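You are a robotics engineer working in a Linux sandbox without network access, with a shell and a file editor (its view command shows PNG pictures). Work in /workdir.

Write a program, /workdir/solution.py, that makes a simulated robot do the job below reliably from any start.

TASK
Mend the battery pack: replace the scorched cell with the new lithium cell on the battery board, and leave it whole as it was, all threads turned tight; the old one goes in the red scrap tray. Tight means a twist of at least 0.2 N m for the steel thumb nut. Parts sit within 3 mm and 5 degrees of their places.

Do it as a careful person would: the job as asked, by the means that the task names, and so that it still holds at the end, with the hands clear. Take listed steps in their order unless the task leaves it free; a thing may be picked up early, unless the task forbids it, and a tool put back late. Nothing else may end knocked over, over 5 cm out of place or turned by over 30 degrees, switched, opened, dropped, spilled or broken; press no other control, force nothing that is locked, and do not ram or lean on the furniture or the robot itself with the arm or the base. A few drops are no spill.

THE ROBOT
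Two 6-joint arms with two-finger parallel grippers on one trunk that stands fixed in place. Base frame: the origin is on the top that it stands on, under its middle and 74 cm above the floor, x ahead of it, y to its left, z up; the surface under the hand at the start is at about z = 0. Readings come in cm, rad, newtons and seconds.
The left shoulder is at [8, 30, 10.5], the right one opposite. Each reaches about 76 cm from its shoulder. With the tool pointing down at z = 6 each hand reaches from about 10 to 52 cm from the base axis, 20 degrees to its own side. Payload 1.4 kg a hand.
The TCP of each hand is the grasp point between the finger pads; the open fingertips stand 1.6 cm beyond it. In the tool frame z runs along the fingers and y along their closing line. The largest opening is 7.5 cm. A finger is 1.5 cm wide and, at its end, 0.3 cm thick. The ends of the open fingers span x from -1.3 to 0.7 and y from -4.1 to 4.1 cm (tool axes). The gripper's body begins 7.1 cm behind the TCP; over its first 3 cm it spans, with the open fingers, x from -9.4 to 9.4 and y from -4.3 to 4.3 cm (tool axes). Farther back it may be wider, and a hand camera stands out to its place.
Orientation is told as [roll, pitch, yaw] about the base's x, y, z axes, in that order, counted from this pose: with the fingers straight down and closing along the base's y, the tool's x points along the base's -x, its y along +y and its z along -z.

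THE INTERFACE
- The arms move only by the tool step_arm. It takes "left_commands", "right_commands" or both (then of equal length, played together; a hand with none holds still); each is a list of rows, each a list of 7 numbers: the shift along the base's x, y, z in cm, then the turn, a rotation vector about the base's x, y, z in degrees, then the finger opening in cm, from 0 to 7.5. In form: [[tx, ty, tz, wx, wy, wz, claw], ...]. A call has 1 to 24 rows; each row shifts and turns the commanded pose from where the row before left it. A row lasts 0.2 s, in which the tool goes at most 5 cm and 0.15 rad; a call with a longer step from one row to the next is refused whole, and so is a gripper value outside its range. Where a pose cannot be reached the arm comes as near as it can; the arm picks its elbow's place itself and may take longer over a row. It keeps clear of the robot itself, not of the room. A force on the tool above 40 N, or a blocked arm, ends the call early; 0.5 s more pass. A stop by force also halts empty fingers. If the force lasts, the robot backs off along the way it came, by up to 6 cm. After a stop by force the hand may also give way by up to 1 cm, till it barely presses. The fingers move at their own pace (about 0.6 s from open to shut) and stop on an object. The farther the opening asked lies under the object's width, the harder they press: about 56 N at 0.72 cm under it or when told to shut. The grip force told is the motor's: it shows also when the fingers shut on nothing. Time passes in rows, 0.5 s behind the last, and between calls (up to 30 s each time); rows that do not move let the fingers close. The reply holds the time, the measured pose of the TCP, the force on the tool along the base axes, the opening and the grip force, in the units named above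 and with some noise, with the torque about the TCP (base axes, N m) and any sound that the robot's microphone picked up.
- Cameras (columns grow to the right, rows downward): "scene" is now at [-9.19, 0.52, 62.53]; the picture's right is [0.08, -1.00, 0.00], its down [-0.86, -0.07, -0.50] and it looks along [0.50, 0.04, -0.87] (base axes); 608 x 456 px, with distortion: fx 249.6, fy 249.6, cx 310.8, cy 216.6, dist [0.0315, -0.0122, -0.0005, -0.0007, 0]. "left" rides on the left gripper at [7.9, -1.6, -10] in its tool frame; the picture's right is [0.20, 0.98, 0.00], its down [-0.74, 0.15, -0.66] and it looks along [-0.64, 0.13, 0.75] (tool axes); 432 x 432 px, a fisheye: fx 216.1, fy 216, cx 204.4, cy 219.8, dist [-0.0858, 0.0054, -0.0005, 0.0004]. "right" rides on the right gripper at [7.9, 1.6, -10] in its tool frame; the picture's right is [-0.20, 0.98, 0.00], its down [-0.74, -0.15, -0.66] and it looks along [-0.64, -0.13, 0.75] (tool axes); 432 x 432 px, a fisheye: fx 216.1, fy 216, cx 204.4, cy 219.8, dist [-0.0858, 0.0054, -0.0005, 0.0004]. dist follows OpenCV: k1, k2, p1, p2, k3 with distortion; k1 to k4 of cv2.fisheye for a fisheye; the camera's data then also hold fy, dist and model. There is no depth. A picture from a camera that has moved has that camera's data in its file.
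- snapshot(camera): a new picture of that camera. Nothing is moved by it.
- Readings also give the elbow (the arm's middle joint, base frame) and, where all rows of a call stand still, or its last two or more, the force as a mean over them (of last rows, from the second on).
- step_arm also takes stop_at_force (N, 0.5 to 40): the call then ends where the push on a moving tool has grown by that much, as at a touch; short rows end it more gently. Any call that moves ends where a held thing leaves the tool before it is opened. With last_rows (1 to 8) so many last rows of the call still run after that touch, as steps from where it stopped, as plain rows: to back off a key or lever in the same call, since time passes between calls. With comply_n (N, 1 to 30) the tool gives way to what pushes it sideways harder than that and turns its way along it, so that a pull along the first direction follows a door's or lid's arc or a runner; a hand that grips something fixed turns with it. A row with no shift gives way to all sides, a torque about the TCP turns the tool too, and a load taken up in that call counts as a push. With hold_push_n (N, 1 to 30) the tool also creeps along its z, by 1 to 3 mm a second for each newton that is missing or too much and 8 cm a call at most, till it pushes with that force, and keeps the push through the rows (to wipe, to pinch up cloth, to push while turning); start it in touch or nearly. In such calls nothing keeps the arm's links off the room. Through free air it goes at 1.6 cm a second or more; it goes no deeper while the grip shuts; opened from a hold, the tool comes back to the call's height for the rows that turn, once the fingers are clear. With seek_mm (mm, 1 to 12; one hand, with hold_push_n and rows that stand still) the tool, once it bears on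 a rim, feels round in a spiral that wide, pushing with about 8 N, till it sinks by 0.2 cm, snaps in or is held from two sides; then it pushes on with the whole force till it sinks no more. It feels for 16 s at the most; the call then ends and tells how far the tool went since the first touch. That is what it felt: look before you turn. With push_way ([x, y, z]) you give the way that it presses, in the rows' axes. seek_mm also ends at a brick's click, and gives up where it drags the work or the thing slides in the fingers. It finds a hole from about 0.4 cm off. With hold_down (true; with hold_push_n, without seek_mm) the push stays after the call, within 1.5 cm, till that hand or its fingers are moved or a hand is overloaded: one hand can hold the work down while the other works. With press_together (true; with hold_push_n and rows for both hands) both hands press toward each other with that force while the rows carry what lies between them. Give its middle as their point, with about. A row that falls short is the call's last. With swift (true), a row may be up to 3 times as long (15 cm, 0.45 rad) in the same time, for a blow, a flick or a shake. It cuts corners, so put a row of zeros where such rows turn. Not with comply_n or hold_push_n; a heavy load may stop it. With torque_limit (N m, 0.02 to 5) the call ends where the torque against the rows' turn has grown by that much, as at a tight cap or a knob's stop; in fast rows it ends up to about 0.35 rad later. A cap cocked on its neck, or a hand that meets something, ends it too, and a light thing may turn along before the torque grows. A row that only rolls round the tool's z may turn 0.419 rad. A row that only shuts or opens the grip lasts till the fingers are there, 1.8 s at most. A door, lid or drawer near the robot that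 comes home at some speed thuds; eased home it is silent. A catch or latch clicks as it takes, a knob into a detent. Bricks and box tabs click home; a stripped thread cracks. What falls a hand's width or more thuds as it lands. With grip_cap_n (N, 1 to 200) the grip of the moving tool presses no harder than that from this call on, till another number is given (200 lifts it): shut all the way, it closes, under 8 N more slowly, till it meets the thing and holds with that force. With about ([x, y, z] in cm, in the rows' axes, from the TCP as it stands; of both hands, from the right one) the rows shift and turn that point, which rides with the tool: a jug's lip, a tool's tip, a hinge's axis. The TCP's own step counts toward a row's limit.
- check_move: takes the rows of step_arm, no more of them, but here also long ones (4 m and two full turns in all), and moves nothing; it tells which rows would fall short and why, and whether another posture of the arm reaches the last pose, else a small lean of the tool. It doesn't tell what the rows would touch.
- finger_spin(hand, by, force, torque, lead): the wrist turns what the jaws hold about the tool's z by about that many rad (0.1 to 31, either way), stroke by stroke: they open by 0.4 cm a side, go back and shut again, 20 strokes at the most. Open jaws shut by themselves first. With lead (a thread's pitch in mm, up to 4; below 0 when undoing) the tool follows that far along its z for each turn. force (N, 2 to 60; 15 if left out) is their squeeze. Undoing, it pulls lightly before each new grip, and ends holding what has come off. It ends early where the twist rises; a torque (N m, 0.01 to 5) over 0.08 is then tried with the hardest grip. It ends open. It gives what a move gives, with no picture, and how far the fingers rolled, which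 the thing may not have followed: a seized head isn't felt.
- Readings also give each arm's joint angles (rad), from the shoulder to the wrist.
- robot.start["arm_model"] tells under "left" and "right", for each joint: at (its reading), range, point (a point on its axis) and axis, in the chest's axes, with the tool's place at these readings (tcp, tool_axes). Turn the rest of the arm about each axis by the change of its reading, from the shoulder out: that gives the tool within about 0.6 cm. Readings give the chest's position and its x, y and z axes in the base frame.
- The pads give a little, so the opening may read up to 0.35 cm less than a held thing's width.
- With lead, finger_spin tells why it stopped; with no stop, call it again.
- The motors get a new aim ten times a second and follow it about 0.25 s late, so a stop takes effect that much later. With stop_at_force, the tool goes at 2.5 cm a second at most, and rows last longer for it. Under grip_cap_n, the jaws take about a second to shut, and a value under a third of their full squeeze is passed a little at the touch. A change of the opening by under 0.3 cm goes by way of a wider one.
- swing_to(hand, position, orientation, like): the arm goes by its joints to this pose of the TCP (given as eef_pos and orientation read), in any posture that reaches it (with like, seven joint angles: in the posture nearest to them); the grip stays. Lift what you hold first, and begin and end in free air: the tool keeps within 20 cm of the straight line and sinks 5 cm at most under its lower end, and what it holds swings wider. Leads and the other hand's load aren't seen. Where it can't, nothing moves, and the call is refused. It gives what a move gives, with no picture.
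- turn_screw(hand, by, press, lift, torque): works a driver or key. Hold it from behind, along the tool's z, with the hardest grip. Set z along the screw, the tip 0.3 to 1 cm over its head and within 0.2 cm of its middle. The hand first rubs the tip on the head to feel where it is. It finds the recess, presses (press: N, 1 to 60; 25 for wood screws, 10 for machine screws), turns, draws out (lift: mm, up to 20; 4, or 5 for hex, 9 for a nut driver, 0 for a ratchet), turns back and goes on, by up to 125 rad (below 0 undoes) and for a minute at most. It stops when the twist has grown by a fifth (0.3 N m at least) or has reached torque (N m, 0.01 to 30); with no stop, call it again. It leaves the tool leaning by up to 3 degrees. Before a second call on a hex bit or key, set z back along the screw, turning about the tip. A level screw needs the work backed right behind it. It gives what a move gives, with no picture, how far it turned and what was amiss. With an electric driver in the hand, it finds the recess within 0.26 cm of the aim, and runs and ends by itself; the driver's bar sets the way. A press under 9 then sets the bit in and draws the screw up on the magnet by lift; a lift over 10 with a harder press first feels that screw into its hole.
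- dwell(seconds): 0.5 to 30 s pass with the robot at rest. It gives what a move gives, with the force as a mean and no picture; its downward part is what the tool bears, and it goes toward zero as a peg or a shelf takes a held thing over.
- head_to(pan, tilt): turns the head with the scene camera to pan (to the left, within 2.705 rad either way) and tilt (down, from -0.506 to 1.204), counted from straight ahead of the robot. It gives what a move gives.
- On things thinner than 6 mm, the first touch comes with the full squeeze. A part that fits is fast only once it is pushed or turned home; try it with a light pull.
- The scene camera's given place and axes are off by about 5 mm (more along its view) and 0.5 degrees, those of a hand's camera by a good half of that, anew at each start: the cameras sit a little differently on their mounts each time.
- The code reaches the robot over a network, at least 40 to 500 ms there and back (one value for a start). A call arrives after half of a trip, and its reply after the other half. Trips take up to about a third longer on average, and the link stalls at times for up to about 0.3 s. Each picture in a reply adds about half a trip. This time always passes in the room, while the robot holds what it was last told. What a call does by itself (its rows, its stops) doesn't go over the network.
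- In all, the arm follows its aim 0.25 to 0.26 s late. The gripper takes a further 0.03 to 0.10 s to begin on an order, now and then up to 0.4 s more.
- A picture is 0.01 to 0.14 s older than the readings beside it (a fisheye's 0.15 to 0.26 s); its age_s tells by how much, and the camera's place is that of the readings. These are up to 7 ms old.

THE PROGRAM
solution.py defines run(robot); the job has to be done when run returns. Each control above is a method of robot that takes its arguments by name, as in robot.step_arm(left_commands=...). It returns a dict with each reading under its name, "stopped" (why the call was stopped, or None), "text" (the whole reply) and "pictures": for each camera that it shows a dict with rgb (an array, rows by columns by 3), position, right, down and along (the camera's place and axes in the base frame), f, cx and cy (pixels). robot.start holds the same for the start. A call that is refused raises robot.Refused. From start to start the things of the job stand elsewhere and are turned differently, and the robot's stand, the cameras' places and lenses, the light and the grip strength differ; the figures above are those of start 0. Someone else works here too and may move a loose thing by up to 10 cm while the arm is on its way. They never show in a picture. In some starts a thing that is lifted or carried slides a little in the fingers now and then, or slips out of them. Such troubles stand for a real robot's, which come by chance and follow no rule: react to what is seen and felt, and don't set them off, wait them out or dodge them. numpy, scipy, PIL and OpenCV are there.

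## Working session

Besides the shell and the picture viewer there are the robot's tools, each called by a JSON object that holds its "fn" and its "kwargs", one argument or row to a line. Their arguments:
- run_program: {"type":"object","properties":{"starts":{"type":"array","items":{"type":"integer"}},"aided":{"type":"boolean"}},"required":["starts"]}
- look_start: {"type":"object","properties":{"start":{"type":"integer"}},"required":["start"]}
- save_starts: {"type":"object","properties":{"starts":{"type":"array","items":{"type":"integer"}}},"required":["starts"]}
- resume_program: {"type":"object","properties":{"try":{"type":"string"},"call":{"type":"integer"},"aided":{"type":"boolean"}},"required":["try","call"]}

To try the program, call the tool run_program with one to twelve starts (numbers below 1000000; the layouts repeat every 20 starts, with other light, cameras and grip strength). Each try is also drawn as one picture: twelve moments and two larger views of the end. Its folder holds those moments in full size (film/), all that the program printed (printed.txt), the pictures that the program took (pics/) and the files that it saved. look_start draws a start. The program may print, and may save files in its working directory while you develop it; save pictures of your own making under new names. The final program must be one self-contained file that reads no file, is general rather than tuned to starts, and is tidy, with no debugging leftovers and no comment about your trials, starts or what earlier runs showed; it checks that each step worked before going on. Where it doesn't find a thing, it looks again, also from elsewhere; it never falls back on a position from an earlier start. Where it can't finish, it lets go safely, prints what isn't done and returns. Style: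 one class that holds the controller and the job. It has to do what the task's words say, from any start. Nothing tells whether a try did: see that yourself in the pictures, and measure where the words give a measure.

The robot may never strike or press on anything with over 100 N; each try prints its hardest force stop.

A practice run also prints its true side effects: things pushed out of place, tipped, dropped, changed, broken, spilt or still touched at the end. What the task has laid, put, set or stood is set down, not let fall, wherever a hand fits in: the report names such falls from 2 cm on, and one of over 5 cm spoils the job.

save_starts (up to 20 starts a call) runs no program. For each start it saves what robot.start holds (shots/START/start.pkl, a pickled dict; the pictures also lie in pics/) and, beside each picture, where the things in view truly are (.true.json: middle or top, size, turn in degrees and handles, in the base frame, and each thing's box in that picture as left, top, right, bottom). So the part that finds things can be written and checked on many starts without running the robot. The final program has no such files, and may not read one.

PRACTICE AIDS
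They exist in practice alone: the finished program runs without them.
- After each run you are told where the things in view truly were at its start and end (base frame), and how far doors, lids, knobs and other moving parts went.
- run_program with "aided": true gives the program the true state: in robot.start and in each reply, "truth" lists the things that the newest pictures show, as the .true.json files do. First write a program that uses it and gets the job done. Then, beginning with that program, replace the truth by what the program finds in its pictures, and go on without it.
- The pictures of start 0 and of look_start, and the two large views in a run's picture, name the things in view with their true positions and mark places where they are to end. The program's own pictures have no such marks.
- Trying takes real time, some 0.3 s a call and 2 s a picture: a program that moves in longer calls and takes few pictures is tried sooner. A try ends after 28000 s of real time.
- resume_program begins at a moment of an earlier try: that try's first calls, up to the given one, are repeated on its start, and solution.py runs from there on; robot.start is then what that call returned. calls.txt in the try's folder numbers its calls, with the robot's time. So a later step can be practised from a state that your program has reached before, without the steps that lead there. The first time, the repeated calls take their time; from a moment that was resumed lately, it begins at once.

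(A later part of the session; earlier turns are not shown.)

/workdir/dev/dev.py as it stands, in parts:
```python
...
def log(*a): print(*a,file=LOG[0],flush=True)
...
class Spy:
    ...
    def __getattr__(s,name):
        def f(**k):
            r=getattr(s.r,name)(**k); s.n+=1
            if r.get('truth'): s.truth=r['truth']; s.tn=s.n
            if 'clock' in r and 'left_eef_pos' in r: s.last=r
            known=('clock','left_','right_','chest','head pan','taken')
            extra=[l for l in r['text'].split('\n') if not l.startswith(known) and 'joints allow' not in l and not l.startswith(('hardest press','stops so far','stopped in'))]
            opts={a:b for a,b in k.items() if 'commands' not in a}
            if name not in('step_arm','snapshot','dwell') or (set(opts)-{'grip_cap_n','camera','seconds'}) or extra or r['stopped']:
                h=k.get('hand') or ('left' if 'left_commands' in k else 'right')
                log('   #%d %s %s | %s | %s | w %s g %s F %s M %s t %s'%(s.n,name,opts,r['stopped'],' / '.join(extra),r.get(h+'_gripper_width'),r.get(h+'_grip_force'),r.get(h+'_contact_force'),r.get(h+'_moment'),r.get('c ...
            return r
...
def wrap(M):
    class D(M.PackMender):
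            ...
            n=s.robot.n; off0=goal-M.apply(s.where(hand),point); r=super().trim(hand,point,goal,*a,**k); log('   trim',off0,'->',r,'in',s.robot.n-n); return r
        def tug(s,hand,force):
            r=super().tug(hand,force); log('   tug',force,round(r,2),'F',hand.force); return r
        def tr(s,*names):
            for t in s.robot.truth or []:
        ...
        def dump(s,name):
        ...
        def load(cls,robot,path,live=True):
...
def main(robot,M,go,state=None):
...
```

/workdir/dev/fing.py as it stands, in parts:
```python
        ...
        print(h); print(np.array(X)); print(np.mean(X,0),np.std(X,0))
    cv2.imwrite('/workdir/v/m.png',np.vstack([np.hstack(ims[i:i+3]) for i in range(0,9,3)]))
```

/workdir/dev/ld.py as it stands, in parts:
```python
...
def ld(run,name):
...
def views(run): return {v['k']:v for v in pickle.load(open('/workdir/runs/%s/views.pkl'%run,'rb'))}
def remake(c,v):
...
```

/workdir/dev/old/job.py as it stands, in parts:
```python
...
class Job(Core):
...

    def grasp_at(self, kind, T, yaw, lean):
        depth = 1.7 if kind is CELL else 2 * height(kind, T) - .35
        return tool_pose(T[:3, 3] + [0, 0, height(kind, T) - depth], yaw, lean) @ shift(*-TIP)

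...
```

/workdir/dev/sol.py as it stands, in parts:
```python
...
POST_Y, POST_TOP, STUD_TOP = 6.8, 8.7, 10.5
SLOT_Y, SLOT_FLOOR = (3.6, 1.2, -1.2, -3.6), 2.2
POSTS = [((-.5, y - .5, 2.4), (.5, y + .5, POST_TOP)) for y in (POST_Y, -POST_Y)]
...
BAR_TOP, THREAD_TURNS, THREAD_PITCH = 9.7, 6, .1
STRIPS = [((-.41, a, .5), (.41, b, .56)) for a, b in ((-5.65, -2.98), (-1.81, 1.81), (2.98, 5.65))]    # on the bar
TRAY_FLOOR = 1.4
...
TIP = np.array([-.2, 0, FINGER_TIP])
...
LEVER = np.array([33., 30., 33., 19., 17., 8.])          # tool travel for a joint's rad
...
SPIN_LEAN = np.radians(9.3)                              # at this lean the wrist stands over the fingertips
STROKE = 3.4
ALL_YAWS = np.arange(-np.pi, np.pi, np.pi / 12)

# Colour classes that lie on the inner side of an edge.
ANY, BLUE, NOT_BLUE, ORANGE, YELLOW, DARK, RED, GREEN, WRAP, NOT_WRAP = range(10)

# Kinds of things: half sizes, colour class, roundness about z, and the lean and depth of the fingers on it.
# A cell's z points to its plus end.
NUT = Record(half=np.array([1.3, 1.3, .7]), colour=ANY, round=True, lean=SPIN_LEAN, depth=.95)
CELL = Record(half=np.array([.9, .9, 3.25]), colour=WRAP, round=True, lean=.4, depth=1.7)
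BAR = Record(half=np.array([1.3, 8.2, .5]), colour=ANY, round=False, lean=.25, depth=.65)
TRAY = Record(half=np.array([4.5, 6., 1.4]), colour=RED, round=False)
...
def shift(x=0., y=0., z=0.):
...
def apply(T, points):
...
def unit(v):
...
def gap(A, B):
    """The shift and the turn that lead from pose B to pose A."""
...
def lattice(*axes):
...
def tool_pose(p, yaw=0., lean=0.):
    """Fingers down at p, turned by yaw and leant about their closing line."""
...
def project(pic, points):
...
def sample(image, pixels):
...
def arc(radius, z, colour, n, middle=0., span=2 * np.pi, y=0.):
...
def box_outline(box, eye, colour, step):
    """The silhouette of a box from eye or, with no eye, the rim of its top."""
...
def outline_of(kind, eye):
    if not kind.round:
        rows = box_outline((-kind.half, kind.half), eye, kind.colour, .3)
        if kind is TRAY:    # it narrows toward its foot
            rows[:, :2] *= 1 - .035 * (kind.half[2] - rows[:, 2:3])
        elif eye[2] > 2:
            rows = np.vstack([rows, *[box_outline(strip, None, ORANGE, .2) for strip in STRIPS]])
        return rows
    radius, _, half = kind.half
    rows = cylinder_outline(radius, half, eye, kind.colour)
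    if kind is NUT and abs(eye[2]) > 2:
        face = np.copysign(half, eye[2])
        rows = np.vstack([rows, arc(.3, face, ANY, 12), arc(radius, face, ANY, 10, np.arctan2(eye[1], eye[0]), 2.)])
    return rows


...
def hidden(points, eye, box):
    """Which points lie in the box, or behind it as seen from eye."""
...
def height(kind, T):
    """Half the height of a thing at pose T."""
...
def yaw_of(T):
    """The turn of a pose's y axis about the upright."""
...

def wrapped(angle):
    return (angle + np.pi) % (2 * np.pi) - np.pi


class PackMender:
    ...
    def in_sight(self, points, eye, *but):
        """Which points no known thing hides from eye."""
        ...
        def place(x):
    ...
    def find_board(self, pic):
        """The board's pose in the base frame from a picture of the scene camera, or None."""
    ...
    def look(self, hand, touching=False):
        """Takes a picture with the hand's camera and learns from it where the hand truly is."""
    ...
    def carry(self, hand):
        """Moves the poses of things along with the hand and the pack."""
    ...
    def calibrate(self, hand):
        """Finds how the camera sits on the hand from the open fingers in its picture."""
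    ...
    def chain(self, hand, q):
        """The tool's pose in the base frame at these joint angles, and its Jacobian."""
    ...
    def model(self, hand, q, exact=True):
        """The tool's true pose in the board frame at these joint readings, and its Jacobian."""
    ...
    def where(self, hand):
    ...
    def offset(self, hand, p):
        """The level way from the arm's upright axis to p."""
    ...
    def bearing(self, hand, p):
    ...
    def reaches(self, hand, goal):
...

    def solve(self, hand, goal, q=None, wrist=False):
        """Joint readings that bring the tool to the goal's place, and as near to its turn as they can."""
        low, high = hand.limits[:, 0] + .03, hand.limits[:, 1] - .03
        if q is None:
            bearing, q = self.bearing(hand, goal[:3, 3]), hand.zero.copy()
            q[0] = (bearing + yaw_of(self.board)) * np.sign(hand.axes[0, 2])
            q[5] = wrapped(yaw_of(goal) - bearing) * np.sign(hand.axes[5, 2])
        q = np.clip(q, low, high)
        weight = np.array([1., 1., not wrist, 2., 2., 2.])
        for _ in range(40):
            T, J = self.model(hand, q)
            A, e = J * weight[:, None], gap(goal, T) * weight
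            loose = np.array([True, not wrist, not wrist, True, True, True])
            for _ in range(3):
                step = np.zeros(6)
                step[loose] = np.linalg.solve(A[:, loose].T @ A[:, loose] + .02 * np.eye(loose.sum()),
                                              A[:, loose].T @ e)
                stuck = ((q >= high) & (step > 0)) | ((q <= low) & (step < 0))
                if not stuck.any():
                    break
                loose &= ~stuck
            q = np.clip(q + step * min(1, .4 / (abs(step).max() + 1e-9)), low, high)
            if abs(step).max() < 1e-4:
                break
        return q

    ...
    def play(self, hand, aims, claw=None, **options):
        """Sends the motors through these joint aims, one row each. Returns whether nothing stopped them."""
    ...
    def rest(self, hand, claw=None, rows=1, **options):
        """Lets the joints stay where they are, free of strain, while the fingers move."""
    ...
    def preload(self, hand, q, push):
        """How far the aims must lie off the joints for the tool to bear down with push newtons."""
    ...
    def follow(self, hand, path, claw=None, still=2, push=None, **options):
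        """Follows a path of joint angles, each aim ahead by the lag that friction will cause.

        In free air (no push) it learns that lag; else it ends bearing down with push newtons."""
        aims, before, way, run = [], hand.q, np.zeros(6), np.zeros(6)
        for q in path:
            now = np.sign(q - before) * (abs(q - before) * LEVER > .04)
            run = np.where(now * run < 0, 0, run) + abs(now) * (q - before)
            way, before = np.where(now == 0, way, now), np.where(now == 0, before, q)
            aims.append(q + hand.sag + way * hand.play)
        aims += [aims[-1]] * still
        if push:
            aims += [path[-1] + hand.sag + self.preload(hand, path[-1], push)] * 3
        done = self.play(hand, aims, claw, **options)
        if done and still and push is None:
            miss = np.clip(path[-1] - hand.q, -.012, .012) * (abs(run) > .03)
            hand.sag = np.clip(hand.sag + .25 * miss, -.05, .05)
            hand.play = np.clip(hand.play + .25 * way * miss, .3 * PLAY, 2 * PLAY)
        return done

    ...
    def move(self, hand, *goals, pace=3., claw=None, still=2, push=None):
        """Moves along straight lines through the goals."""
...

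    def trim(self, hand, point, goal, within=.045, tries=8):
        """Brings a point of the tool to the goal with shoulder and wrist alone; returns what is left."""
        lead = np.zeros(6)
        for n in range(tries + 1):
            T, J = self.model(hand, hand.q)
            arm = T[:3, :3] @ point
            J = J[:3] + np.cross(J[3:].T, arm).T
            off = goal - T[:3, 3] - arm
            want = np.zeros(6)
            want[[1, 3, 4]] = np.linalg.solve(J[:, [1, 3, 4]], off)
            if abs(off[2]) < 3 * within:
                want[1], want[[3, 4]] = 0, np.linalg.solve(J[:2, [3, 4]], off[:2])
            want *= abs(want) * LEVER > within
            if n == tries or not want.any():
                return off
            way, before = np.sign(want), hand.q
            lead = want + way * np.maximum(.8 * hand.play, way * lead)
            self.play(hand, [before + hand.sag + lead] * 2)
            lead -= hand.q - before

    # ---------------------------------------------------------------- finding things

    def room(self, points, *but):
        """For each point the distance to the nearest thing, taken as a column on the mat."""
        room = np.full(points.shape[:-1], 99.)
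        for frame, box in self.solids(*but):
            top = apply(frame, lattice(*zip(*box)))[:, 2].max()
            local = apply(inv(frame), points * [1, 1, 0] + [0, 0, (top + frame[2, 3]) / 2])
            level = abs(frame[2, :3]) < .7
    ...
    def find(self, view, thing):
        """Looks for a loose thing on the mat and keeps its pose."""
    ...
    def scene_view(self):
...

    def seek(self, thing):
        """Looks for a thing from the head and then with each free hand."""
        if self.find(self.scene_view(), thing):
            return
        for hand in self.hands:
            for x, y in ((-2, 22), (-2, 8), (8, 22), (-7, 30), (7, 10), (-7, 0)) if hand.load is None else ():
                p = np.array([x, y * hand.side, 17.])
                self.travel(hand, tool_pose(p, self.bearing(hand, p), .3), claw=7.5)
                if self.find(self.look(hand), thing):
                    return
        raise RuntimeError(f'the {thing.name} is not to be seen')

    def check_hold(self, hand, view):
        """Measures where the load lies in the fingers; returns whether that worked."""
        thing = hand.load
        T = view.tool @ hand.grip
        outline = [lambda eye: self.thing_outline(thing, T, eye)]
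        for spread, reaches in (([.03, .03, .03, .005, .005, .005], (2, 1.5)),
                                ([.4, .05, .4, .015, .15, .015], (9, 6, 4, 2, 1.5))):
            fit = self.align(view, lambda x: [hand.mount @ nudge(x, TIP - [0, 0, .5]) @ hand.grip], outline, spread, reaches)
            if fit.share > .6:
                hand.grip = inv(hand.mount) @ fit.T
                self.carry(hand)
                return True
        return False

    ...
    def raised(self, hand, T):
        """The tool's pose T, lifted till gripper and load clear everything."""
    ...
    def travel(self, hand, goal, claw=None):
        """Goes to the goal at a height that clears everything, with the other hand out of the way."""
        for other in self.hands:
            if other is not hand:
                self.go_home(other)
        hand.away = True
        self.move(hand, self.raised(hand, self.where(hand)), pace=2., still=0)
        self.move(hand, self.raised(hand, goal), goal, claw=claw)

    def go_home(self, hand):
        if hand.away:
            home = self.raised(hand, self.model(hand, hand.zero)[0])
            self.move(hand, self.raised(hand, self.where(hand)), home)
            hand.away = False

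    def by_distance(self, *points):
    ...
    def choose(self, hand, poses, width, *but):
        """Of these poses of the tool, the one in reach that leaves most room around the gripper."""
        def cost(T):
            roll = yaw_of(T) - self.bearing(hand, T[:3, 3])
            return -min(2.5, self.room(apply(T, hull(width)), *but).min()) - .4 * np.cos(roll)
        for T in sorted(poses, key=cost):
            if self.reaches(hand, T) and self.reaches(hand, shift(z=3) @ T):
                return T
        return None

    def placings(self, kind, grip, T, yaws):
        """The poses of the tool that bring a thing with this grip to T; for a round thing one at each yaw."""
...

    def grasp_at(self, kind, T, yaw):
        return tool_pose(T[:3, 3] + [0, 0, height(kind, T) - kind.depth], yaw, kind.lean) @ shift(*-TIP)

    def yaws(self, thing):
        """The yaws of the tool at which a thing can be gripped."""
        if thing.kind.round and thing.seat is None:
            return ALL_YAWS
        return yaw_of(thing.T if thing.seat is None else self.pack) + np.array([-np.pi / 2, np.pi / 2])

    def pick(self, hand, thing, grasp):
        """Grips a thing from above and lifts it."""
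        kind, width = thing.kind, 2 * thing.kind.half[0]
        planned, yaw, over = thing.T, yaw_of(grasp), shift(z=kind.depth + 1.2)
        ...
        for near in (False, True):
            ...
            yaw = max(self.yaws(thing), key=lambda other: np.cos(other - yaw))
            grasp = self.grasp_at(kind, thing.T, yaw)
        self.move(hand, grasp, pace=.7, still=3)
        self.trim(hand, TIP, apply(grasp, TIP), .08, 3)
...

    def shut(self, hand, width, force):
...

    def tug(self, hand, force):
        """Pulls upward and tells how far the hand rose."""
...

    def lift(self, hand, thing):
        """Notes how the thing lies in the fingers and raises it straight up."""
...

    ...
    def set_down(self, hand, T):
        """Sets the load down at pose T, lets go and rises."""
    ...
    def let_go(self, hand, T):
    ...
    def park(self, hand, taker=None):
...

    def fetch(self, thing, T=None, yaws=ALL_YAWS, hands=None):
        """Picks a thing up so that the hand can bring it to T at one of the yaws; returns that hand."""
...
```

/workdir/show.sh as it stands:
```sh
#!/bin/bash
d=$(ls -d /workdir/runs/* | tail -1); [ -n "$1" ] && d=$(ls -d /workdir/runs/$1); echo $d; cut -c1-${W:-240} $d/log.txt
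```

View /workdir/start0/pics/000_scene.png

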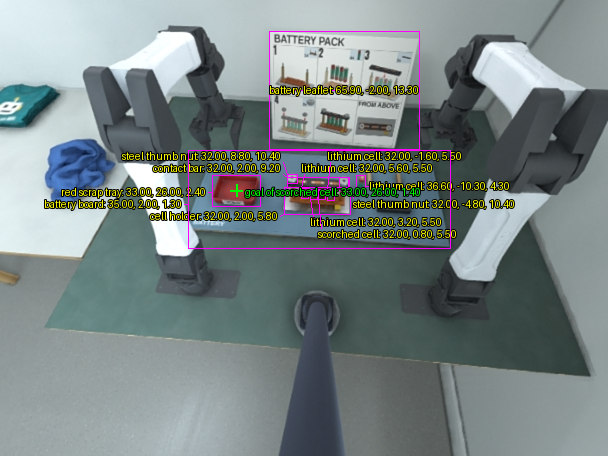

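```bash
cd /workdir; cp dev/sol.py dev/old/sol_a.py; python3 - <<'E'
s=open('dev/sol.py').read()
def rep(a,b,n=1):
    global s
    assert s.count(a)==n,(s.count(a),a)
    s=s.replace(a,b)
rep("round=True, lean=SPIN_LEAN, depth=.95)","round=True, leans=(SPIN_LEAN,), depth=.95)")
rep("round=True, lean=.4, depth=1.7)","round=True, leans=(.4, .25, .1), depth=1.7)")
rep("round=False, lean=.25, depth=.65)","round=False, leans=(.25, .1), depth=.65)")
rep("and the lean and depth of the fingers on it.","and the leans and depth of the fingers on it.")
rep("""SLOT_Y, SLOT_FLOOR = (3.6, 1.2, -1.2, -3.6), 2.2""","""SLOT_Y, SLOT_FLOOR, SLOT_RIM = (3.6, 1.2, -1.2, -3.6), 2.2, 3.4""")
rep("""ALL_YAWS = np.arange(-np.pi, np.pi, np.pi / 12)
""","""ALL_YAWS = np.arange(-np.pi, np.pi, np.pi / 12)
ACROSS = np.array([-np.pi / 2, np.pi / 2])               # yaws at which the fingers close across the row of cells
AROUND = [(0, 0), (0, 0), (0, 1), (0, -1), (1, 0), (-1, 0), (0, 2), (0, -2), (1, 1), (-1, -1), (1, -1), (-1, 1)]
TWIST = .33                                              # N m for a tight nut
""")
rep("""def wrapped(angle):""","""def lean_of(T):
    return np.arctan2(-T[2, 0], -T[2, 2])


def wrapped(angle):""")
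rep("""            rows = np.vstack([rows, *[box_outline(strip, None, ORANGE, .2) for strip in STRIPS]])""",
"""            rows = np.vstack([rows, *[box_outline(strip, None, ORANGE, .2) for strip in STRIPS],
                              *[arc(.4, kind.half[2], ANY, 12, y=y) for y in (POST_Y, -POST_Y)]])""")
# preload along the whole path
rep("""        In free air (no push) it learns that lag; else it ends bearing down with push newtons.\"\"\"""","""        In free air (no push) it learns that lag; else it bears down with push newtons.\"\"\"""")
rep("""            aims.append(q + hand.sag + way * hand.play)
        aims += [aims[-1]] * still
        if push:
            aims += [path[-1] + hand.sag + self.preload(hand, path[-1], push)] * 3
        done = self.play(hand, aims, claw, **options)""","""            aims.append(q + hand.sag + way * hand.play + self.preload(hand, q, push or 0))
        done = self.play(hand, aims + aims[-1:] * still, claw, **options)""")
a=s.index("    def trim(self"); b=s.index("    # ---------------------------------------------------------------- finding things")
s=s[:a]+'''    def press(self, hand, force):
        """Bears down or, below zero, pulls upward. Tells how far the hand rose."""
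        before = self.where(hand)
        self.follow(hand, [hand.q], still=3, push=force)
        return self.where(hand)[2, 3] - before[2, 3]

    def trim(self, hand, point, goal, within=.045, tries=8, yaw=None):
        """Brings a point of the tool to the goal with shoulder and wrist alone; returns what is left."""
        lead = np.zeros(6)
        for n in range(tries + 1):
            T, J = self.model(hand, hand.q)
            arm = T[:3, :3] @ point
            J = np.vstack([J[:3] + np.cross(J[3:].T, arm).T, J[5]])
            off = np.r_[goal - T[:3, 3] - arm, 0 if yaw is None else wrapped(yaw - yaw_of(T))]
            used = np.array([True, True, abs(off[2]) > 3 * within, yaw is not None])
            want, joints = np.zeros(6), np.array([3, 4, 1, 5])[used]
            want[joints] = np.linalg.solve(J[used][:, joints], off[used])
            want *= abs(want) * LEVER > within
            if n == tries or not want.any():
                return off
            way, before = np.sign(want), hand.q
            lead = want + way * np.maximum(.8 * hand.play, way * lead)
            self.play(hand, [before + hand.sag + lead] * 2)
            lead -= hand.q - before

'''+s[b:]
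a=s.index("    def tug(self"); b=s.index("    def lift(self")
s=s[:a]+s[b:]
rep("""    def solve(self, hand, goal, q=None, wrist=False):""","""    def passes(self, hand, goal):
        \"\"\"Whether the arm gets down to the goal, and a little nearer to its base, without meeting the robot.\"\"\"
        inward = shift(*-unit(self.offset(hand, goal[:3, 3])), -.3)
        path = [self.solve(hand, T) for T in (self.raised(hand, goal), goal, inward @ goal)]
        poses = [hand.command] + [self.chain(hand, q)[0] for q in [(hand.q + path[0]) / 2, *path]]
        steps = [gap(b, a) for a, b in zip(poses, poses[1:])]
        rows = [[*step[:3].tolist(), *np.degrees(step[3:]).tolist(), hand.claw] for step in steps]
        return "robot's body" not in self.robot.check_move(**{hand.name + '_commands': rows})['text']

    def solve(self, hand, goal, q=None, wrist=False):""")
a=s.index("    def seek(self"); b=s.index("    def check_hold(self")
s=s[:a]+'''    def glances(self):
        """Views of the board: from the head, then from several places with each free hand."""
        yield self.scene_view()
        for hand in self.hands:
            self.go_home(hand)
        yield self.scene_view()
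        for hand in self.hands:
            for x, y in ((-2, 8), (-2, 22), (8, 22), (-7, 30), (7, 10), (-7, 0)) if hand.load is None else ():
                p = np.array([x, y * hand.side, 17.])
                tool = self.choose(hand, [tool_pose(p, self.bearing(hand, p), .3)], 7.5)
                if tool is not None:
                    self.travel(hand, tool, claw=7.5)
                    yield self.look(hand)

    def seek(self, thing):
        if not any(self.find(view, thing) for view in self.glances()):
            raise RuntimeError(f'the {thing.name} is not to be seen')

    def shows(self, view, cell, heights, colour):
        """How much of a colour the near side of a cell shows at these heights; nan where it is hidden."""
        eye = inv(view.T)[:3, 3]
        points = apply(cell.T, lattice([0], [0], heights))
        points += CELL.half[0] * unit((eye - points) * [1, 1, 0])
        pixels = project(view.pic, apply(view.T, points))
        seen = self.in_sight(points, eye, cell) & (sample(view.free, pixels) > .9)
        return sample(view.maps[colour], pixels)[seen].mean() if seen.sum() > 1 else np.nan

    def find_scorched(self):
        """The one cell in the pack whose wrapper has lost its green."""
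        for view in self.glances():
            green = np.array([self.shows(view, cell, np.linspace(-1.5, 1.5, 7), GREEN) for cell in self.cells])
            if (green < .25).sum() == 1 and (green > .5).sum() == len(green) - 1:
                return self.cells[green.argmin()]
        raise RuntimeError('no single cell looks scorched')

'''+s[b:]
rep("""        for other in self.hands:
            if other is not hand:
                self.go_home(other)
        hand.away = True
""","""        self.make_way(hand)
        hand.away = True
""")
rep("""    def go_home(self, hand):""","""    def make_way(self, hand):
        for other in self.hands:
            if other is not hand:
                self.go_home(other)

    def go_home(self, hand):""")
rep("""            if self.reaches(hand, T) and self.reaches(hand, shift(z=3) @ T):
                return T
""","""            if self.reaches(hand, T) and self.reaches(hand, shift(z=3) @ T):
                self.make_way(hand)
                if self.passes(hand, T):
                    return T
""")
rep("""    def grasp_at(self, kind, T, yaw):
        return tool_pose(T[:3, 3] + [0, 0, height(kind, T) - kind.depth], yaw, kind.lean) @ shift(*-TIP)""",
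"""    def grasp_at(self, kind, T, yaw, lean):
        return tool_pose(T[:3, 3] + [0, 0, height(kind, T) - kind.depth], yaw, lean) @ shift(*-TIP)""")
rep("""self.pack) + np.array([-np.pi / 2, np.pi / 2])""","""self.pack) + ACROSS""")
rep("""            grasp = self.grasp_at(kind, thing.T, yaw)
""","""            grasp = self.grasp_at(kind, thing.T, yaw, lean_of(grasp))
""")
a=s.index("    def fetch(self")
s=s[:a]+'''    def plan(self, hand, thing, T, yaws):
        """A grasp of the thing with which the hand can bring it to T at one of the yaws, or None."""
        kind, claw = thing.kind, 2 * thing.kind.half[0] + 2.4
        for lean in kind.leans:
            grasps = [self.grasp_at(kind, thing.T, yaw, lean) for yaw in self.yaws(thing)]
            for some in [grasps] if kind.round else [[grasp] for grasp in grasps]:
                grasp = self.choose(hand, some, claw, thing)
                if grasp is not None and (T is None or self.choose(
                        hand, self.placings(kind, inv(grasp) @ thing.T, T, yaws), claw, thing) is not None):
                    return grasp
        return None

    def fetch(self, thing, T=None, yaws=ALL_YAWS, takers=None):
        """Picks a thing up with a hand that can bring it to T, if need be by way of the mat; returns that hand."""
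        for hand in self.hands:
            if hand.load is not None:
                self.park(hand)
        for _ in range(3):
            if thing.T is None:
                self.seek(thing)
            ends = [P[:3, 3] for P in (thing.T, T) if P is not None]
            options = [(hand, T) for hand in takers or self.by_distance(*ends)]
            for hand, goal in options + [(hand, None) for hand in self.by_distance(ends[0])]:
                grasp = self.plan(hand, thing, goal, yaws)
                if grasp is not None:
                    break
            else:
                break
            self.pick(hand, thing, grasp)
            if goal is T:
                return hand
            self.park(hand, (takers or self.by_distance(ends[-1]))[0])
        raise RuntimeError(f'the {thing.name} is out of reach')

    # ---------------------------------------------------------------- fitting things into the pack

    def line_up(self, hand, seat, yaw, fine=True):
        """Brings the load to a pose over the pack, going by what the hand's camera sees of both."""
        kind = hand.load.kind
        foot = [0, 0, -kind.half[2]]
        for _ in range(6):
            view = self.look(hand)
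            if not (self.check_hold(hand, view) and view.located):
                self.move(hand, shift(z=1.) @ self.where(hand), pace=.5)
                continue
            T = self.pack @ seat
            tool = self.placings(kind, hand.grip, T, [yaw])[0]
            off, tilt = apply(T, foot) - apply(hand.load.T, foot), norm(gap(tool, self.where(hand))[3:5])
            if norm(off[:2]) < .5 and abs(off[2]) < .25 and tilt < .03:
                if fine:
                    self.trim(hand, apply(hand.grip, foot), apply(T, foot), yaw=None if kind.round else yaw_of(tool))
                return
            if off[2] > -.8:
                self.move(hand, shift(z=1.) @ tool, pace=.5, still=0)
            self.move(hand, tool, pace=.6, still=3)
        raise RuntimeError(f'the {hand.load.name} cannot be lined up with its place')

    def above_place(self, hand):
        """How far the load is above its place."""
        self.carry(hand)
        return hand.load.T[2, 3] - hand.load.place[2, 3]

    def insert(self, thing, depth, yaws):
        """Fetches a thing and lowers it into its place, which it enters depth cm higher up."""
        hand = self.fetch(thing, self.pack @ thing.place, yaws)
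        kind = thing.kind
        tool = self.choose(hand, self.placings(kind, hand.grip, self.pack @ thing.place, yaws), 4., thing)
        if tool is None:
            raise RuntimeError(f'the place of the {thing.name} is out of reach')
        self.travel(hand, self.raised(hand, tool))
        if kind is CELL:
            self.line_up(hand, shift(z=POST_TOP - SLOT_FLOOR + .8) @ thing.place, yaw_of(tool), fine=False)
        for x, y in AROUND:
            self.line_up(hand, shift(.12 * x, .12 * y, depth + .4) @ thing.place, yaw_of(tool))
            start = self.where(hand)
            self.move(hand, shift(z=-1.1) @ start, pace=.2, still=3, push=0)
            if self.above_place(hand) < depth - .3:
                self.move(hand, shift(z=-.3 - self.above_place(hand)) @ self.where(hand), pace=.25, push=0)
                self.press(hand, 6)
                if self.above_place(hand) < .25:
                    self.let_go(hand, self.pack @ thing.place)
                    thing.seat = thing.place
                    return
            self.move(hand, shift(z=1.) @ start, pace=.4, still=0)
        raise RuntimeError(f'the {thing.name} does not go into its place')

    # ---------------------------------------------------------------- the nuts

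    def spin_pose(self, p, yaw, pivot=TIP):
        return tool_pose(p, yaw, SPIN_LEAN) @ shift(*-pivot)

    def tips_on(self, nut):
        return apply(self.pack @ (nut.place if nut.seat is None else nut.seat), [0, 0, -.2])

    def spin_range(self, hand, nut):
        """The yaws between which the wrist can turn the fingers about a nut."""
        p, ends = self.tips_on(nut), []
        for way in (-1, 1):
            yaws = self.bearing(hand, p) + way * np.arange(STROKE / 2, .5, -.1)
            ends.append(next((yaw for yaw in yaws if self.reaches(hand, self.spin_pose(p, yaw))), yaws[-1]))
        return ends

    def yaw(self, hand, near):
        return near + wrapped(yaw_of(self.where(hand)) - near)

    def sweep(self, hand, p, start, end, pivot=TIP, drift=(0, 0, 0), pace=.145, **options):
        """Turns the fingers about the upright through p, with shoulder and elbow at rest."""
        path, q, z = [], hand.q, apply(self.where(hand), pivot)[2]
        n = int(np.ceil(abs(end - start) / pace + .5))
        for s in (np.arange(n) + .5) / (n - .5):
            goal = self.spin_pose([*p[:2], z] + s * np.array(drift), start + s * (end - start), pivot)
            q = self.solve(hand, goal, q, wrist=True)
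            path.append(q)
        return self.follow(hand, path, **options)

    def surround(self, hand, nut, yaw):
        """Brings the open fingers to both sides of a nut on its stud."""
        for _ in range(5):
            self.look(hand)
            goal = self.spin_pose(self.tips_on(nut), yaw)
            off = self.tips_on(nut) - apply(self.where(hand), TIP)
            if norm(off[:2]) < .7 and -.25 < off[2] < .3 and norm(gap(goal, self.where(hand))[3:5]) < .03:
                self.trim(hand, TIP, self.tips_on(nut) - [0, 0, off[2]], .07, 3)
                return
            if off[2] > -1.:
                self.move(hand, shift(z=1.8) @ self.where(hand), pace=1., still=0)
            if norm(off[:2]) > .4:
                self.move(hand, shift(z=1.8) @ goal)
            self.move(hand, goal, pace=.6, still=3)
        raise RuntimeError(f'the fingers do not settle around the {nut.name}')

    def grip_nut(self, hand, nut, yaw, force):
        """Lets go, winds the wrist back to yaw and grips the nut anew."""
        for _ in range(3):
            if hand.claw < NUT_CLAW:
                self.rest(hand, NUT_CLAW)
                self.sweep(hand, self.tips_on(nut), self.yaw(hand, self.bearing(hand, nut.T[:3, 3])), yaw, still=2)
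            self.surround(hand, nut, yaw)
            if self.shut(hand, 2 * NUT.half[0], force):
                return
        raise RuntimeError(f'the {nut.name} cannot be gripped')

    def stroke(self, hand, nut, end, push=0, **options):
        """Turns the gripped nut, eases the pack back toward its place and counts the turns."""
        tool, p = self.where(hand), nut.T[:3, 3]
        pivot = apply(inv(tool), [*p[:2], apply(tool, TIP)[2]]) * [1, 0, 1]
        drift = np.clip(.5 * (apply(self.pack_place, nut.place[:3, 3]) - p), -.25, .25) * [1, 1, 0]
        start = self.yaw(hand, self.bearing(hand, p))
        done = self.sweep(hand, apply(tool, pivot), start, end, pivot, drift * abs(end - start) / STROKE,
                          still=0, push=push, **options)
        self.set_turns(nut, nut.turns + (self.yaw(hand, self.bearing(hand, p)) - start) / (2 * np.pi))
        return done

    def set_turns(self, nut, turns):
        nut.turns = turns
        nut.seat = shift(z=THREAD_PITCH * np.clip(turns, 0, THREAD_TURNS)) @ nut.place
        nut.T = self.pack @ nut.seat

    def unscrew(self, nut):
        """Turns a nut off its stud and lifts it."""
        hand = self.by_distance(self.tips_on(nut))[0]
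        low, high = self.spin_range(hand, nut)
        self.travel(hand, shift(z=2) @ self.spin_pose(self.tips_on(nut), low), claw=NUT_CLAW)
        turns = max(THREAD_TURNS + .15, nut.turns)
        while turns < THREAD_TURNS + 3:
            self.grip_nut(hand, nut, low, 200 if nut.turns < .3 else 25)
            if not self.stroke(hand, nut, min(high, low + max(0, turns - nut.turns) * 2 * np.pi + .1)):
                raise RuntimeError(f'the {nut.name} does not turn')
            if nut.turns > turns - .05:
                self.rest(hand, rows=2)
                if self.lift(hand, nut):
                    return hand
                turns += .2
        raise RuntimeError(f'the {nut.name} does not come off')

    def start_thread(self, hand, nut):
        """Sets the held nut on its stud and turns it till the thread holds it against a pull."""
        low, high = self.spin_range(hand, nut)
        over = shift(z=STUD_TOP - BAR_TOP + .35) @ nut.place
        self.travel(hand, self.raised(hand, self.placings(NUT, hand.grip, self.pack @ over, [high])[0]))
        for x, y in AROUND:
            self.line_up(hand, shift(.12 * x, .12 * y) @ over, high)
            self.move(hand, shift(z=-.7) @ self.where(hand), pace=.2, push=0)
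            self.press(hand, 4)
            self.set_turns(nut, THREAD_TURNS)
            self.stroke(hand, nut, low, push=4, torque_limit=.2)
            self.rest(hand, rows=2)
            if self.press(hand, -6) < .45:
                self.rest(hand, rows=2)
                hand.load = None
                return
            nut.seat = None
            self.travel(hand, self.raised(hand, self.placings(NUT, hand.grip, self.pack @ over, [high])[0]))
        raise RuntimeError(f'the thread does not take the {nut.name}')

    def screw_on(self, nut):
        """Runs a nut down its stud and turns it tight."""
        hand = self.by_distance(self.tips_on(nut))[0]
        low, high = self.spin_range(hand, nut)
        if nut.seat is None:
            self.start_thread(self.fetch(nut, self.pack @ nut.place, [high], [hand]), nut)
        else:
            self.travel(hand, shift(z=2) @ self.spin_pose(self.tips_on(nut), high), claw=NUT_CLAW)
        while nut.turns > -2:
            self.grip_nut(hand, nut, high, 25)
            if not self.stroke(hand, nut, low, torque_limit=.15) and self.tighten(hand, nut):
                return self.rest(hand, NUT_CLAW)
        raise RuntimeError(f'the {nut.name} does not get tight')

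    def tighten(self, hand, nut):
        """Turns a nut slowly in a hard grip; returns whether it met the twist of a tight one."""
        low, high = self.spin_range(hand, nut)
        self.grip_nut(hand, nut, (low + high) / 2 + .5, 200)
        return not self.stroke(hand, nut, (low + high) / 2, pace=.012, torque_limit=TWIST)

    # ---------------------------------------------------------------- the job

    def warm_up(self):
        self.board = self.find_board(self.robot.start['pictures']['scene'])
        view = self.scene_view()
        self.find(view, self.tray)
        self.find(view, self.new)
        for hand in self.hands:
            for x, y in ((-2, 14), (-4, 18), (0, 10)):
                p = np.array([x, y * hand.side, 16.])
                self.travel(hand, tool_pose(p, self.bearing(hand, p) / 2, .2), claw=7.5)
                if self.calibrate(hand):
                    break
            else:
                raise RuntimeError(f'the {hand.name} camera does not make out the board')
        self.pack_place = self.pack

    def in_tray(self):
        return shift(*self.tray.T[:2, 3], TRAY_FLOOR + CELL.half[2])

    def scrap(self, cell):
        """Stands a cell in the middle of the tray."""
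        if self.tray.T is None:
            self.seek(self.tray)
        hand = self.fetch(cell, self.in_tray())
        for _ in range(4):
            planned = self.tray.T
            tool = self.choose(hand, self.placings(CELL, hand.grip, self.in_tray(), ALL_YAWS), 4., self.tray, cell)
            if tool is None:
                raise RuntimeError('the tray is out of reach')
            self.travel(hand, self.raised(hand, tool))
            view = self.look(hand)
            self.check_hold(hand, view)
            if not self.find(view, self.tray):
                self.seek(self.tray)
            if norm(gap(self.tray.T, planned)[:3]) < 1.:
                return self.set_down(hand, tool @ hand.grip)
        raise RuntimeError('the tray does not stay in one place')
'''
rep("""STROKE = 3.4
""","""STROKE, NUT_CLAW = 3.4, 4.4
""")
open('dev/sol.py','w').write(s)
d=open('dev/dev.py').read()
d=d.replace("""        def tug(s,hand,force):
            r=super().tug(hand,force); log('   tug',force,round(r,2),'F',hand.force); return r
""","""        def press(s,hand,force):
            r=super().press(hand,force); log('   press',force,round(r,2),'F',hand.force,'#',s.robot.n); return r
        def above_place(s,hand):
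            r=super().above_place(hand); T=hand.load.T; log('   above',round(r,2),'xy',(M.inv(s.pack@hand.load.place)@T)[:2,3],'F',hand.force,'#',s.robot.n); return r
        def stroke(s,hand,nut,end,*a,**k):
            r=super().stroke(hand,nut,end,*a,**k); log('   stroke',r,'turns %.2f'%nut.turns,'F',hand.force,'M',hand.moment,'w',hand.width,'g',hand.squeeze,'#',s.robot.n); return r
""")
d=d.replace("""            if name not in('step_arm','snapshot','dwell')""","""            if name=='check_move':
                if 'every row' not in r['text']: log('   check_move',r['text'][:110])
            elif name not in('step_arm','snapshot','dwell')""")
d=d.replace("r=getattr(s.r,name)(**k); s.n+=1","r=getattr(s.r,name)(**k); s.n+=1")
open('dev/dev.py','w').write(d)
E
python3 -c "
import sys; sys.path.insert(0,'dev'); import sol"; head -12 runs/018_start0/calls.txt | cut -c1-150; ls runs/016_start*/state_*; cat runs/016_start3/log.txt | grep STATE
cat > dev/t18.py <<'E'
from ld import *
import glob
for run in sorted(glob.glob('/workdir/runs/017_start*')):
    run=run.split('/')[-1]
    try: c=ld(run,'warm')
    except Exception as e: print(run,e); continue
    for k,v in list(views(run).items())[:4]:
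        if v['hand'] is None or k<6:
            h,view=remake(c,v)
            print(run,k,v['hand'],np.array([c.shows(view,cell,np.linspace(-1.5,1.5,7),GREEN) for cell in c.cells]),np.array([c.shows(view,cell,[2.3,2.5,2.7],RED) for cell in c.cells]))
E
cd dev; python3 t18.py 2>&1 | tail -26
```

```text
1 0.1 s check_move
2 0.2 s check_move
3 0.3 s check_move
4 0.4 s check_move
5 0.5 s check_move
6 0.7 s check_move
7 0.8 s check_move
8 0.9 s check_move
9 1.0 s check_move
10 1.1 s check_move
11 1.2 s check_move
12 1.3 s check_move
runs/016_start0/state_loff.pkl
runs/016_start0/state_lparked.pkl
runs/016_start0/state_roff.pkl
runs/016_start0/state_rparked.pkl
runs/016_start0/state_warm.pkl
runs/016_start1/state_baroff.pkl
runs/016_start1/state_barparked.pkl
runs/016_start1/state_loff.pkl
runs/016_start1/state_lparked.pkl
runs/016_start1/state_roff.pkl
runs/016_start1/state_rparked.pkl
runs/016_start1/state_warm.pkl
runs/016_start11/state_baroff.pkl
runs/016_start11/state_barparked.pkl
runs/016_start11/state_loff.pkl
runs/016_start11/state_lparked.pkl
runs/016_start11/state_roff.pkl
runs/016_start11/state_rparked.pkl
runs/016_start11/state_warm.pkl
runs/016_start3/state_baroff.pkl
runs/016_start3/state_barparked.pkl
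runs/016_start3/state_loff.pkl
runs/016_start3/state_lparked.pkl
runs/016_start3/state_roff.pkl
runs/016_start3/state_rparked.pkl
runs/016_start3/state_warm.pkl
runs/016_start8/state_roff.pkl
runs/016_start8/state_rparked.pkl
runs/016_start8/state_warm.pkl
runs/016_start9/state_loff.pkl
runs/016_start9/state_lparked.pkl
runs/016_start9/state_roff.pkl
runs/016_start9/state_rparked.pkl
runs/016_start9/state_warm.pkl
017_start23 4 left [0.99  nan  nan  nan] [nan nan nan nan]
017_start23 5 right [ nan 0.83 0.17 0.78] [nan nan nan nan]
017_start24 1 None [0.83 0.79 0.   0.77] [nan nan nan nan]
017_start24 4 left [0.95 0.95 0.    nan] [nan nan nan nan]
017_start24 5 right [ nan 0.92 0.2  0.88] [nan nan nan nan]
017_start25 1 None [0.68 0.69 0.   0.71] [nan nan nan nan]
017_start25 4 left [0.94  nan  nan  nan] [nan nan nan nan]
017_start25 5 right [ nan 0.95 0.18 0.92] [nan nan nan nan]
017_start26 1 None [0.76 0.79 0.   0.78] [nan nan nan nan]
017_start26 4 left [0.99 0.94 0.    nan] [nan nan nan nan]
017_start26 5 right [ nan  nan 0.21 0.88] [nan nan nan nan]
017_start27 1 None [0.76 0.75 0.   0.76] [nan nan nan nan]
017_start27 4 left [0.98 0.93  nan  nan] [nan nan nan nan]
017_start27 5 right [ nan  nan 0.22 0.85] [nan nan nan nan]
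017_start28 1 None [0.72 0.78 0.   0.8 ] [nan nan nan nan]
017_start28 4 left [0.99 0.97  nan  nan] [nan nan nan nan]
017_start28 5 right [ nan 0.93 0.2  0.86] [nan nan nan nan]
017_start29 1 None [0.82 0.78 0.   0.79] [nan nan nan nan]
017_start29 4 left [0.94 0.91  nan  nan] [nan nan nan nan]
017_start29 5 right [ nan  nan  nan 0.84] [nan nan nan nan]
017_start30 1 None [0.78 0.8  0.   0.8 ] [nan nan nan nan]
017_start30 4 left [0.97 0.94 0.    nan] [nan nan nan nan]
017_start30 5 right [ nan 0.94 0.18 0.86] [nan nan nan nan]
017_start31 1 None [0.86 0.83 0.   0.84] [nan nan nan nan]
017_start31 4 left [0.95  nan  nan  nan] [nan nan nan nan]
017_start31 5 right [ nan 0.95 0.21 0.9 ] [nan nan nan nan]cat: runs/016_start3/log.txt: No such file or directory
```

```bash
cd /workdir; cat > solution.py <<'E'
import sys; sys.path.insert(0,'/workdir/dev')
import sol as M
from sol import *
from dev import *
def run(robot): main(robot,M,go,'/workdir/runs/016_start3/state_barparked.pkl')
def go(c):
    old=c.find_scorched(); old.name='scorched cell'; c.new.place=old.place
    c.scrap(old); c.dump('scrapped')
    c.insert(c.new,SLOT_RIM-SLOT_FLOOR,ACROSS); c.dump('cellin')
    c.insert(c.bar,STUD_TOP-POST_TOP,ACROSS); c.dump('baron')
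    c.look(c.hands[0]); c.tr('bar','cell','holder')
E
```

```text
(no output)
```

{"fn": "resume_program", "kwargs": {
  "try": "016_start3",
  "call": 269,
  "aided": true
}}

```text
start 3: the program ran to its end; ended at 621 s after 41 calls; force stops 0; side effects: pk old is still touched; picture: runs/019_start3/film.png
truly, at the start (base frame, cm): lithium cell middle [27.0, -9.4, 5.5], turned -90.0 degrees; lithium cell middle [27.0, -11.8, 5.5], turned -90.0 degrees; lithium cell middle [19.6, -19.2, 4.3], turned 44.0 degrees; lithium cell middle [27.0, -16.6, 5.5], turned -90.0 degrees; contact bar middle [27.0, -13.0, 9.2], turned -90.0 degrees; steel thumb nut middle [27.0, -6.2, 10.4], turned -90.0 degrees; steel thumb nut middle [27.0, -19.8, 10.4], turned -90.0 degrees; scorched cell middle [27.0, -14.2, 5.5], turned -90.0 degrees; scrap top [28.0, 11.0, 1.4], turned -90.0 degrees; battery board middle [30.0, -13.0, 1.3], turned -90.0 degrees; cell holder middle [27.0, -13.0, 5.8], turned -90.0 degrees; red scrap tray middle [28.0, 11.0, 2.4], turned -90.0 degrees; battery leaflet middle [60.0, -14.9, 13.3], turned -89.0 degrees; blue t-shirt middle [31.7, 60.7, 3.2], its own corners (two of the hem, then the upper outer ends) [[29.5, 58.1, 0.1], [30.4, 64.4, 0.1], [29.4, 69.7, 0.1], [35.6, 57.2, 0.1]], the middle of its top edge [32.8, 62.7, 5.8], 18% lying open
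truly, at the end (base frame, cm): lithium cell middle [26.5, -9.4, 5.5], turned -90.0 degrees; lithium cell middle [26.5, -11.8, 5.5], turned -90.0 degrees; lithium cell middle [19.6, -19.2, 4.3], turned 44.0 degrees; lithium cell middle [26.6, -16.6, 5.5], turned -90.0 degrees; contact bar middle [18.1, -2.7, 1.5], turned -91.0 degrees; steel thumb nut middle [36.0, -13.4, 1.7], turned -2.0 degrees; steel thumb nut middle [37.4, -20.5, 1.7], turned 40.0 degrees; scorched cell middle [40.1, -29.8, 15.9], turned 178.0 degrees; scrap top [28.0, 11.0, 1.4], turned -90.0 degrees; red scrap tray middle [28.0, 11.0, 2.4], turned -90.0 degrees; battery leaflet middle [60.0, -14.9, 13.3], turned -89.0 degrees; battery board middle [30.0, -13.0, 1.3], turned -90.0 degrees; cell holder middle [26.5, -13.0, 5.8], turned -90.0 degrees
EXC RuntimeError('the scrap tray is not to be seen')
```

```bash
cd /workdir; ./show.sh
```

```text
/workdir/runs/019_start3
 look 73 r 289 0.79 209/283  d 0.18 off [0.04 0.08 0.04] [0.  0.2 0.1] pack [-0.42  0.1 ] 0.5 TCP [-0.39 -1.82 14.26] tilt [  0.4 -21.9] yaw 90.8 w 4.23 # 6 t 570.9
 look 74 r 253 0.76 185/265  d 0.19 off [ 0.17 -0.    0.04] [-0.   0.2  0.1] pack [-0.36  0.12] 0.4 TCP [-0.27 -1.76 11.27] tilt [  0.3 -22.2] yaw 90.7 w 4.23 # 8 t 573.0
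   trim [0.17 0.01 0.07] -> [0.14 0.02 0.11 0.  ] in 3
 look 75 r 217 0.81 146/197  d 0.22 off [ 0.07 -0.1  -0.04] [ 0.1 -0.1 -0.2] pack [-0.39  0.14] 0.5 TCP [-0.47 -1.9   8.32] tilt [ -0.2 -21.1] yaw 91.1 w 1.75 # 14 t 581.0
 look 76 r 280 0.8 183/255  d 0.17 off [ 0.05 -0.03  0.07] [-0.1  0.2 -0.1] pack [-0.42  0.1 ] 0.5 TCP [-0.93 -1.8  18.21] tilt [  0.6 -20.3] yaw 92.0 w 1.73 # 18 t 587.5
   hold 77 scorched cell False [(4, 0.08), (5, 0.11)] d [0. 0. 0.] [0. 0. 0.] [-0.88 -1.   15.33] tilt [0.5 0.8] yaw 1.5 ERR [0.22 0.1  0.03] true yaw 2.0 tilt 1
 look 78 r 78 1.0 8/8 LOST d 0.15 off [ 0.04 -0.21 -0.28] [-0.9 -0.2  0.6] pack [-0.42  0.1 ] 0.5 TCP [-0.   23.04 18.21] tilt [-10.7 -17. ] yaw 61.1 w 1.73 # 22 t 592.8
   hold 79 scorched cell False [(10, 0.21), (14, 0.3)] d [0. 0. 0.] [0. 0. 0.] [ 0.46 23.91 15.62] tilt [0.1 0.3] yaw -30.1 ERR [0.06 0.31 0.22] true yaw -29.0 tilt 2
   find 80 scrap tray False [(22, 0.16)]
   find 82 scrap tray False [(27, 0.2)]
   find 84 scrap tray False [(27, 0.2)]
 look 85 l 402 0.85 236/304  d 0.07 off [0.09 0.14 0.01] [0.5 0.2 0.2] pack [-0.48  0.06] 0.5 TCP [-2.29  8.2  16.89] tilt [-7.8 14.4] yaw -62.1 w 7.52 # 29 t 606.4
   find 86 scrap tray False [(8, 0.06)]
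 look 87 l 367 0.88 172/224  d 0.06 off [-0.05 -0.21 -0.  ] [ 0.  -0.1 -0.3] pack [-0.48  0.02] 0.5 TCP [-2.28 22.14 16.73] tilt [-11.   12.2] yaw -49.1 w 7.52 # 33 t 611.1
   find 88 scrap tray False [(7, 0.05)]
 look 89 l 344 0.78 176/268  d 0.09 off [ 0.04 -0.24  0.19] [-0.2 -0.2 -0.2] pack [-0.49  0.06] 0.4 TCP [ 8.25 21.83 17.04] tilt [-13.8  10.5] yaw -37.0 w 7.52 # 37 t 615.7
   find 90 scrap tray False [(6, 0.07)]
 look 91 l 301 0.83 118/172  d 0.13 off [ 0.19  0.   -0.01] [-0.4  0.1  0.1] pack [-0.4   0.05] 0.2 TCP [-6.82 29.92 17.15] tilt [-12.5  12.7] yaw -44.1 w 7.52 # 41 t 620.7
   find 92 scrap tray False [(57, 0.38)]
Traceback (most recent call last):
  File "/workdir/dev/dev.py", line 119, in main
    try: go(c)
         ~~^^^
  File "solution.py", line 8, in go
    c.scrap(old); c.dump('scrapped')
    ~~~~~~~^^^^^
  File "/workdir/dev/sol.py", line 1254, in scrap
    self.seek(self.tray)
    ~~~~~~~~~^^^^^^^^^^^
  File "/workdir/dev/sol.py", line 830, in seek
    raise RuntimeError(f'the {thing.name} is not to be seen')
RuntimeError: the scrap tray is not to be seen

real time 134 sim 620.7
```

```bash
cd /workdir; ls runs/019_start3 | head -50; python3 mont.py 2>&1 | head -5; cat mont.py; cat zoom.py
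```

```text
calls.txt
d072_scene.jpg
d073_look.jpg
d074_look.jpg
d075_look.jpg
d076_look.jpg
d077_hold.jpg
d078_look.jpg
d079_hold.jpg
d080_find.jpg
d081_scene.jpg
d082_find.jpg
d083_scene.jpg
d084_find.jpg
d085_look.jpg
d086_find.jpg
d087_look.jpg
d088_find.jpg
d089_look.jpg
d090_find.jpg
d091_look.jpg
d092_find.jpg
film
film.png
log.txt
moves.pkl
pics
printed.txt
solution.py
views.pkl
Traceback (most recent call last):
  File "/workdir/mont.py", line 15, in <module>
    mont(sys.argv[4:],sys.argv[1],int(sys.argv[2]),float(sys.argv[3]))
                      ~~~~~~~~^^^
IndexError: list index out of range
import sys,glob,cv2,numpy as np
def mont(files,out,cols=4,scale=1.0,rot=True,crop=None):
    ims=[]
    for f in files:
        im=cv2.imread(f)
        if crop: im=im[crop[1]:crop[3],crop[0]:crop[2]]
        if 'scene' in f: im=cv2.resize(im,(432,432) if not crop else im.shape[1::-1])
        elif rot: im=im[::-1,::-1]
        im=cv2.resize(im,None,fx=scale,fy=scale,interpolation=cv2.INTER_CUBIC).copy()
        cv2.putText(im,f.split('/')[-1][:-4],(3,14),0,0.5,(0,255,255),1)
        ims.append(im)
    while len(ims)%cols: ims.append(np.zeros_like(ims[0]))
    cv2.imwrite(out,np.vstack([np.hstack(ims[i:i+cols]) for i in range(0,len(ims),cols)]))
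if __name__=='__main__':
    mont(sys.argv[4:],sys.argv[1],int(sys.argv[2]),float(sys.argv[3]))
import sys,cv2,numpy as np
# zoom.py out scale file x0 y0 x1 y1 ...   (coordinates in the upright picture)
out=sys.argv[1]; sc=float(sys.argv[2]); a=sys.argv[3:]
ims=[]
for i in range(0,len(a),5):
    im=cv2.imread(a[i])
    if 'scene' not in a[i] and 'film' not in a[i]: im=im[::-1,::-1]
    x0,y0,x1,y1=map(int,a[i+1:i+5])
    c=im[y0:y1,x0:x1]
    c=(255*(c/255.)**0.7).astype(np.uint8)
    ims.append(cv2.resize(c,None,fx=sc,fy=sc,interpolation=cv2.INTER_CUBIC))
H=max(i.shape[0] for i in ims)
cv2.imwrite(out,np.hstack([np.pad(i,((0,H-i.shape[0]),(0,4),(0,0))) for i in ims]))
```

```bash
cd /workdir; cat > m.sh <<'E'
#!/bin/bash
# m.sh run cols scale k1 k2 ... -> v/m.png
python3 - "$@" <<'P'
import sys,glob,cv2,numpy as np
run,cols,sc=sys.argv[1],int(sys.argv[2]),float(sys.argv[3])
ims=[]
for k in sys.argv[4:]:
    f=glob.glob('/workdir/runs/%s/d%03d_*.jpg'%(run,int(k)))[0]; im=cv2.imread(f)
    if im.shape[1]>900: im=im[120:620,350:850]
    im=cv2.resize(im,(int(864*sc),)*2,interpolation=cv2.INTER_AREA); cv2.putText(im,f.split('/')[-1][:-4],(3,14),0,0.5,(0,255,255),1); ims.append(im)
while len(ims)%cols: ims.append(np.zeros_like(ims[0]))
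cv2.imwrite('/workdir/v/m.png',np.vstack([np.hstack(ims[i:i+cols]) for i in range(0,len(ims),cols)]))
P
E
chmod +x m.sh; ./m.sh 019_start3 3 0.6 75 77 79 80 82 88; wc -l dev/sol.py; python3 -c "
import sys; sys.path.insert(0,'dev')
from ld import *
c=ld('016_start3','barparked'); print(c.tray.T, c.new.T)"
```

```text
1257 dev/sol.py
[[-1.   -0.   -0.    0.93]
 [ 0.   -1.   -0.   23.9 ]
 [ 0.   -0.    1.    2.4 ]
 [ 0.    0.    0.    1.  ]] [[ 1.    0.   -0.   -7.34]
 [-0.    1.   -0.   -6.14]
 [ 0.   -0.    1.    4.25]
 [ 0.    0.    0.    1.  ]]
```

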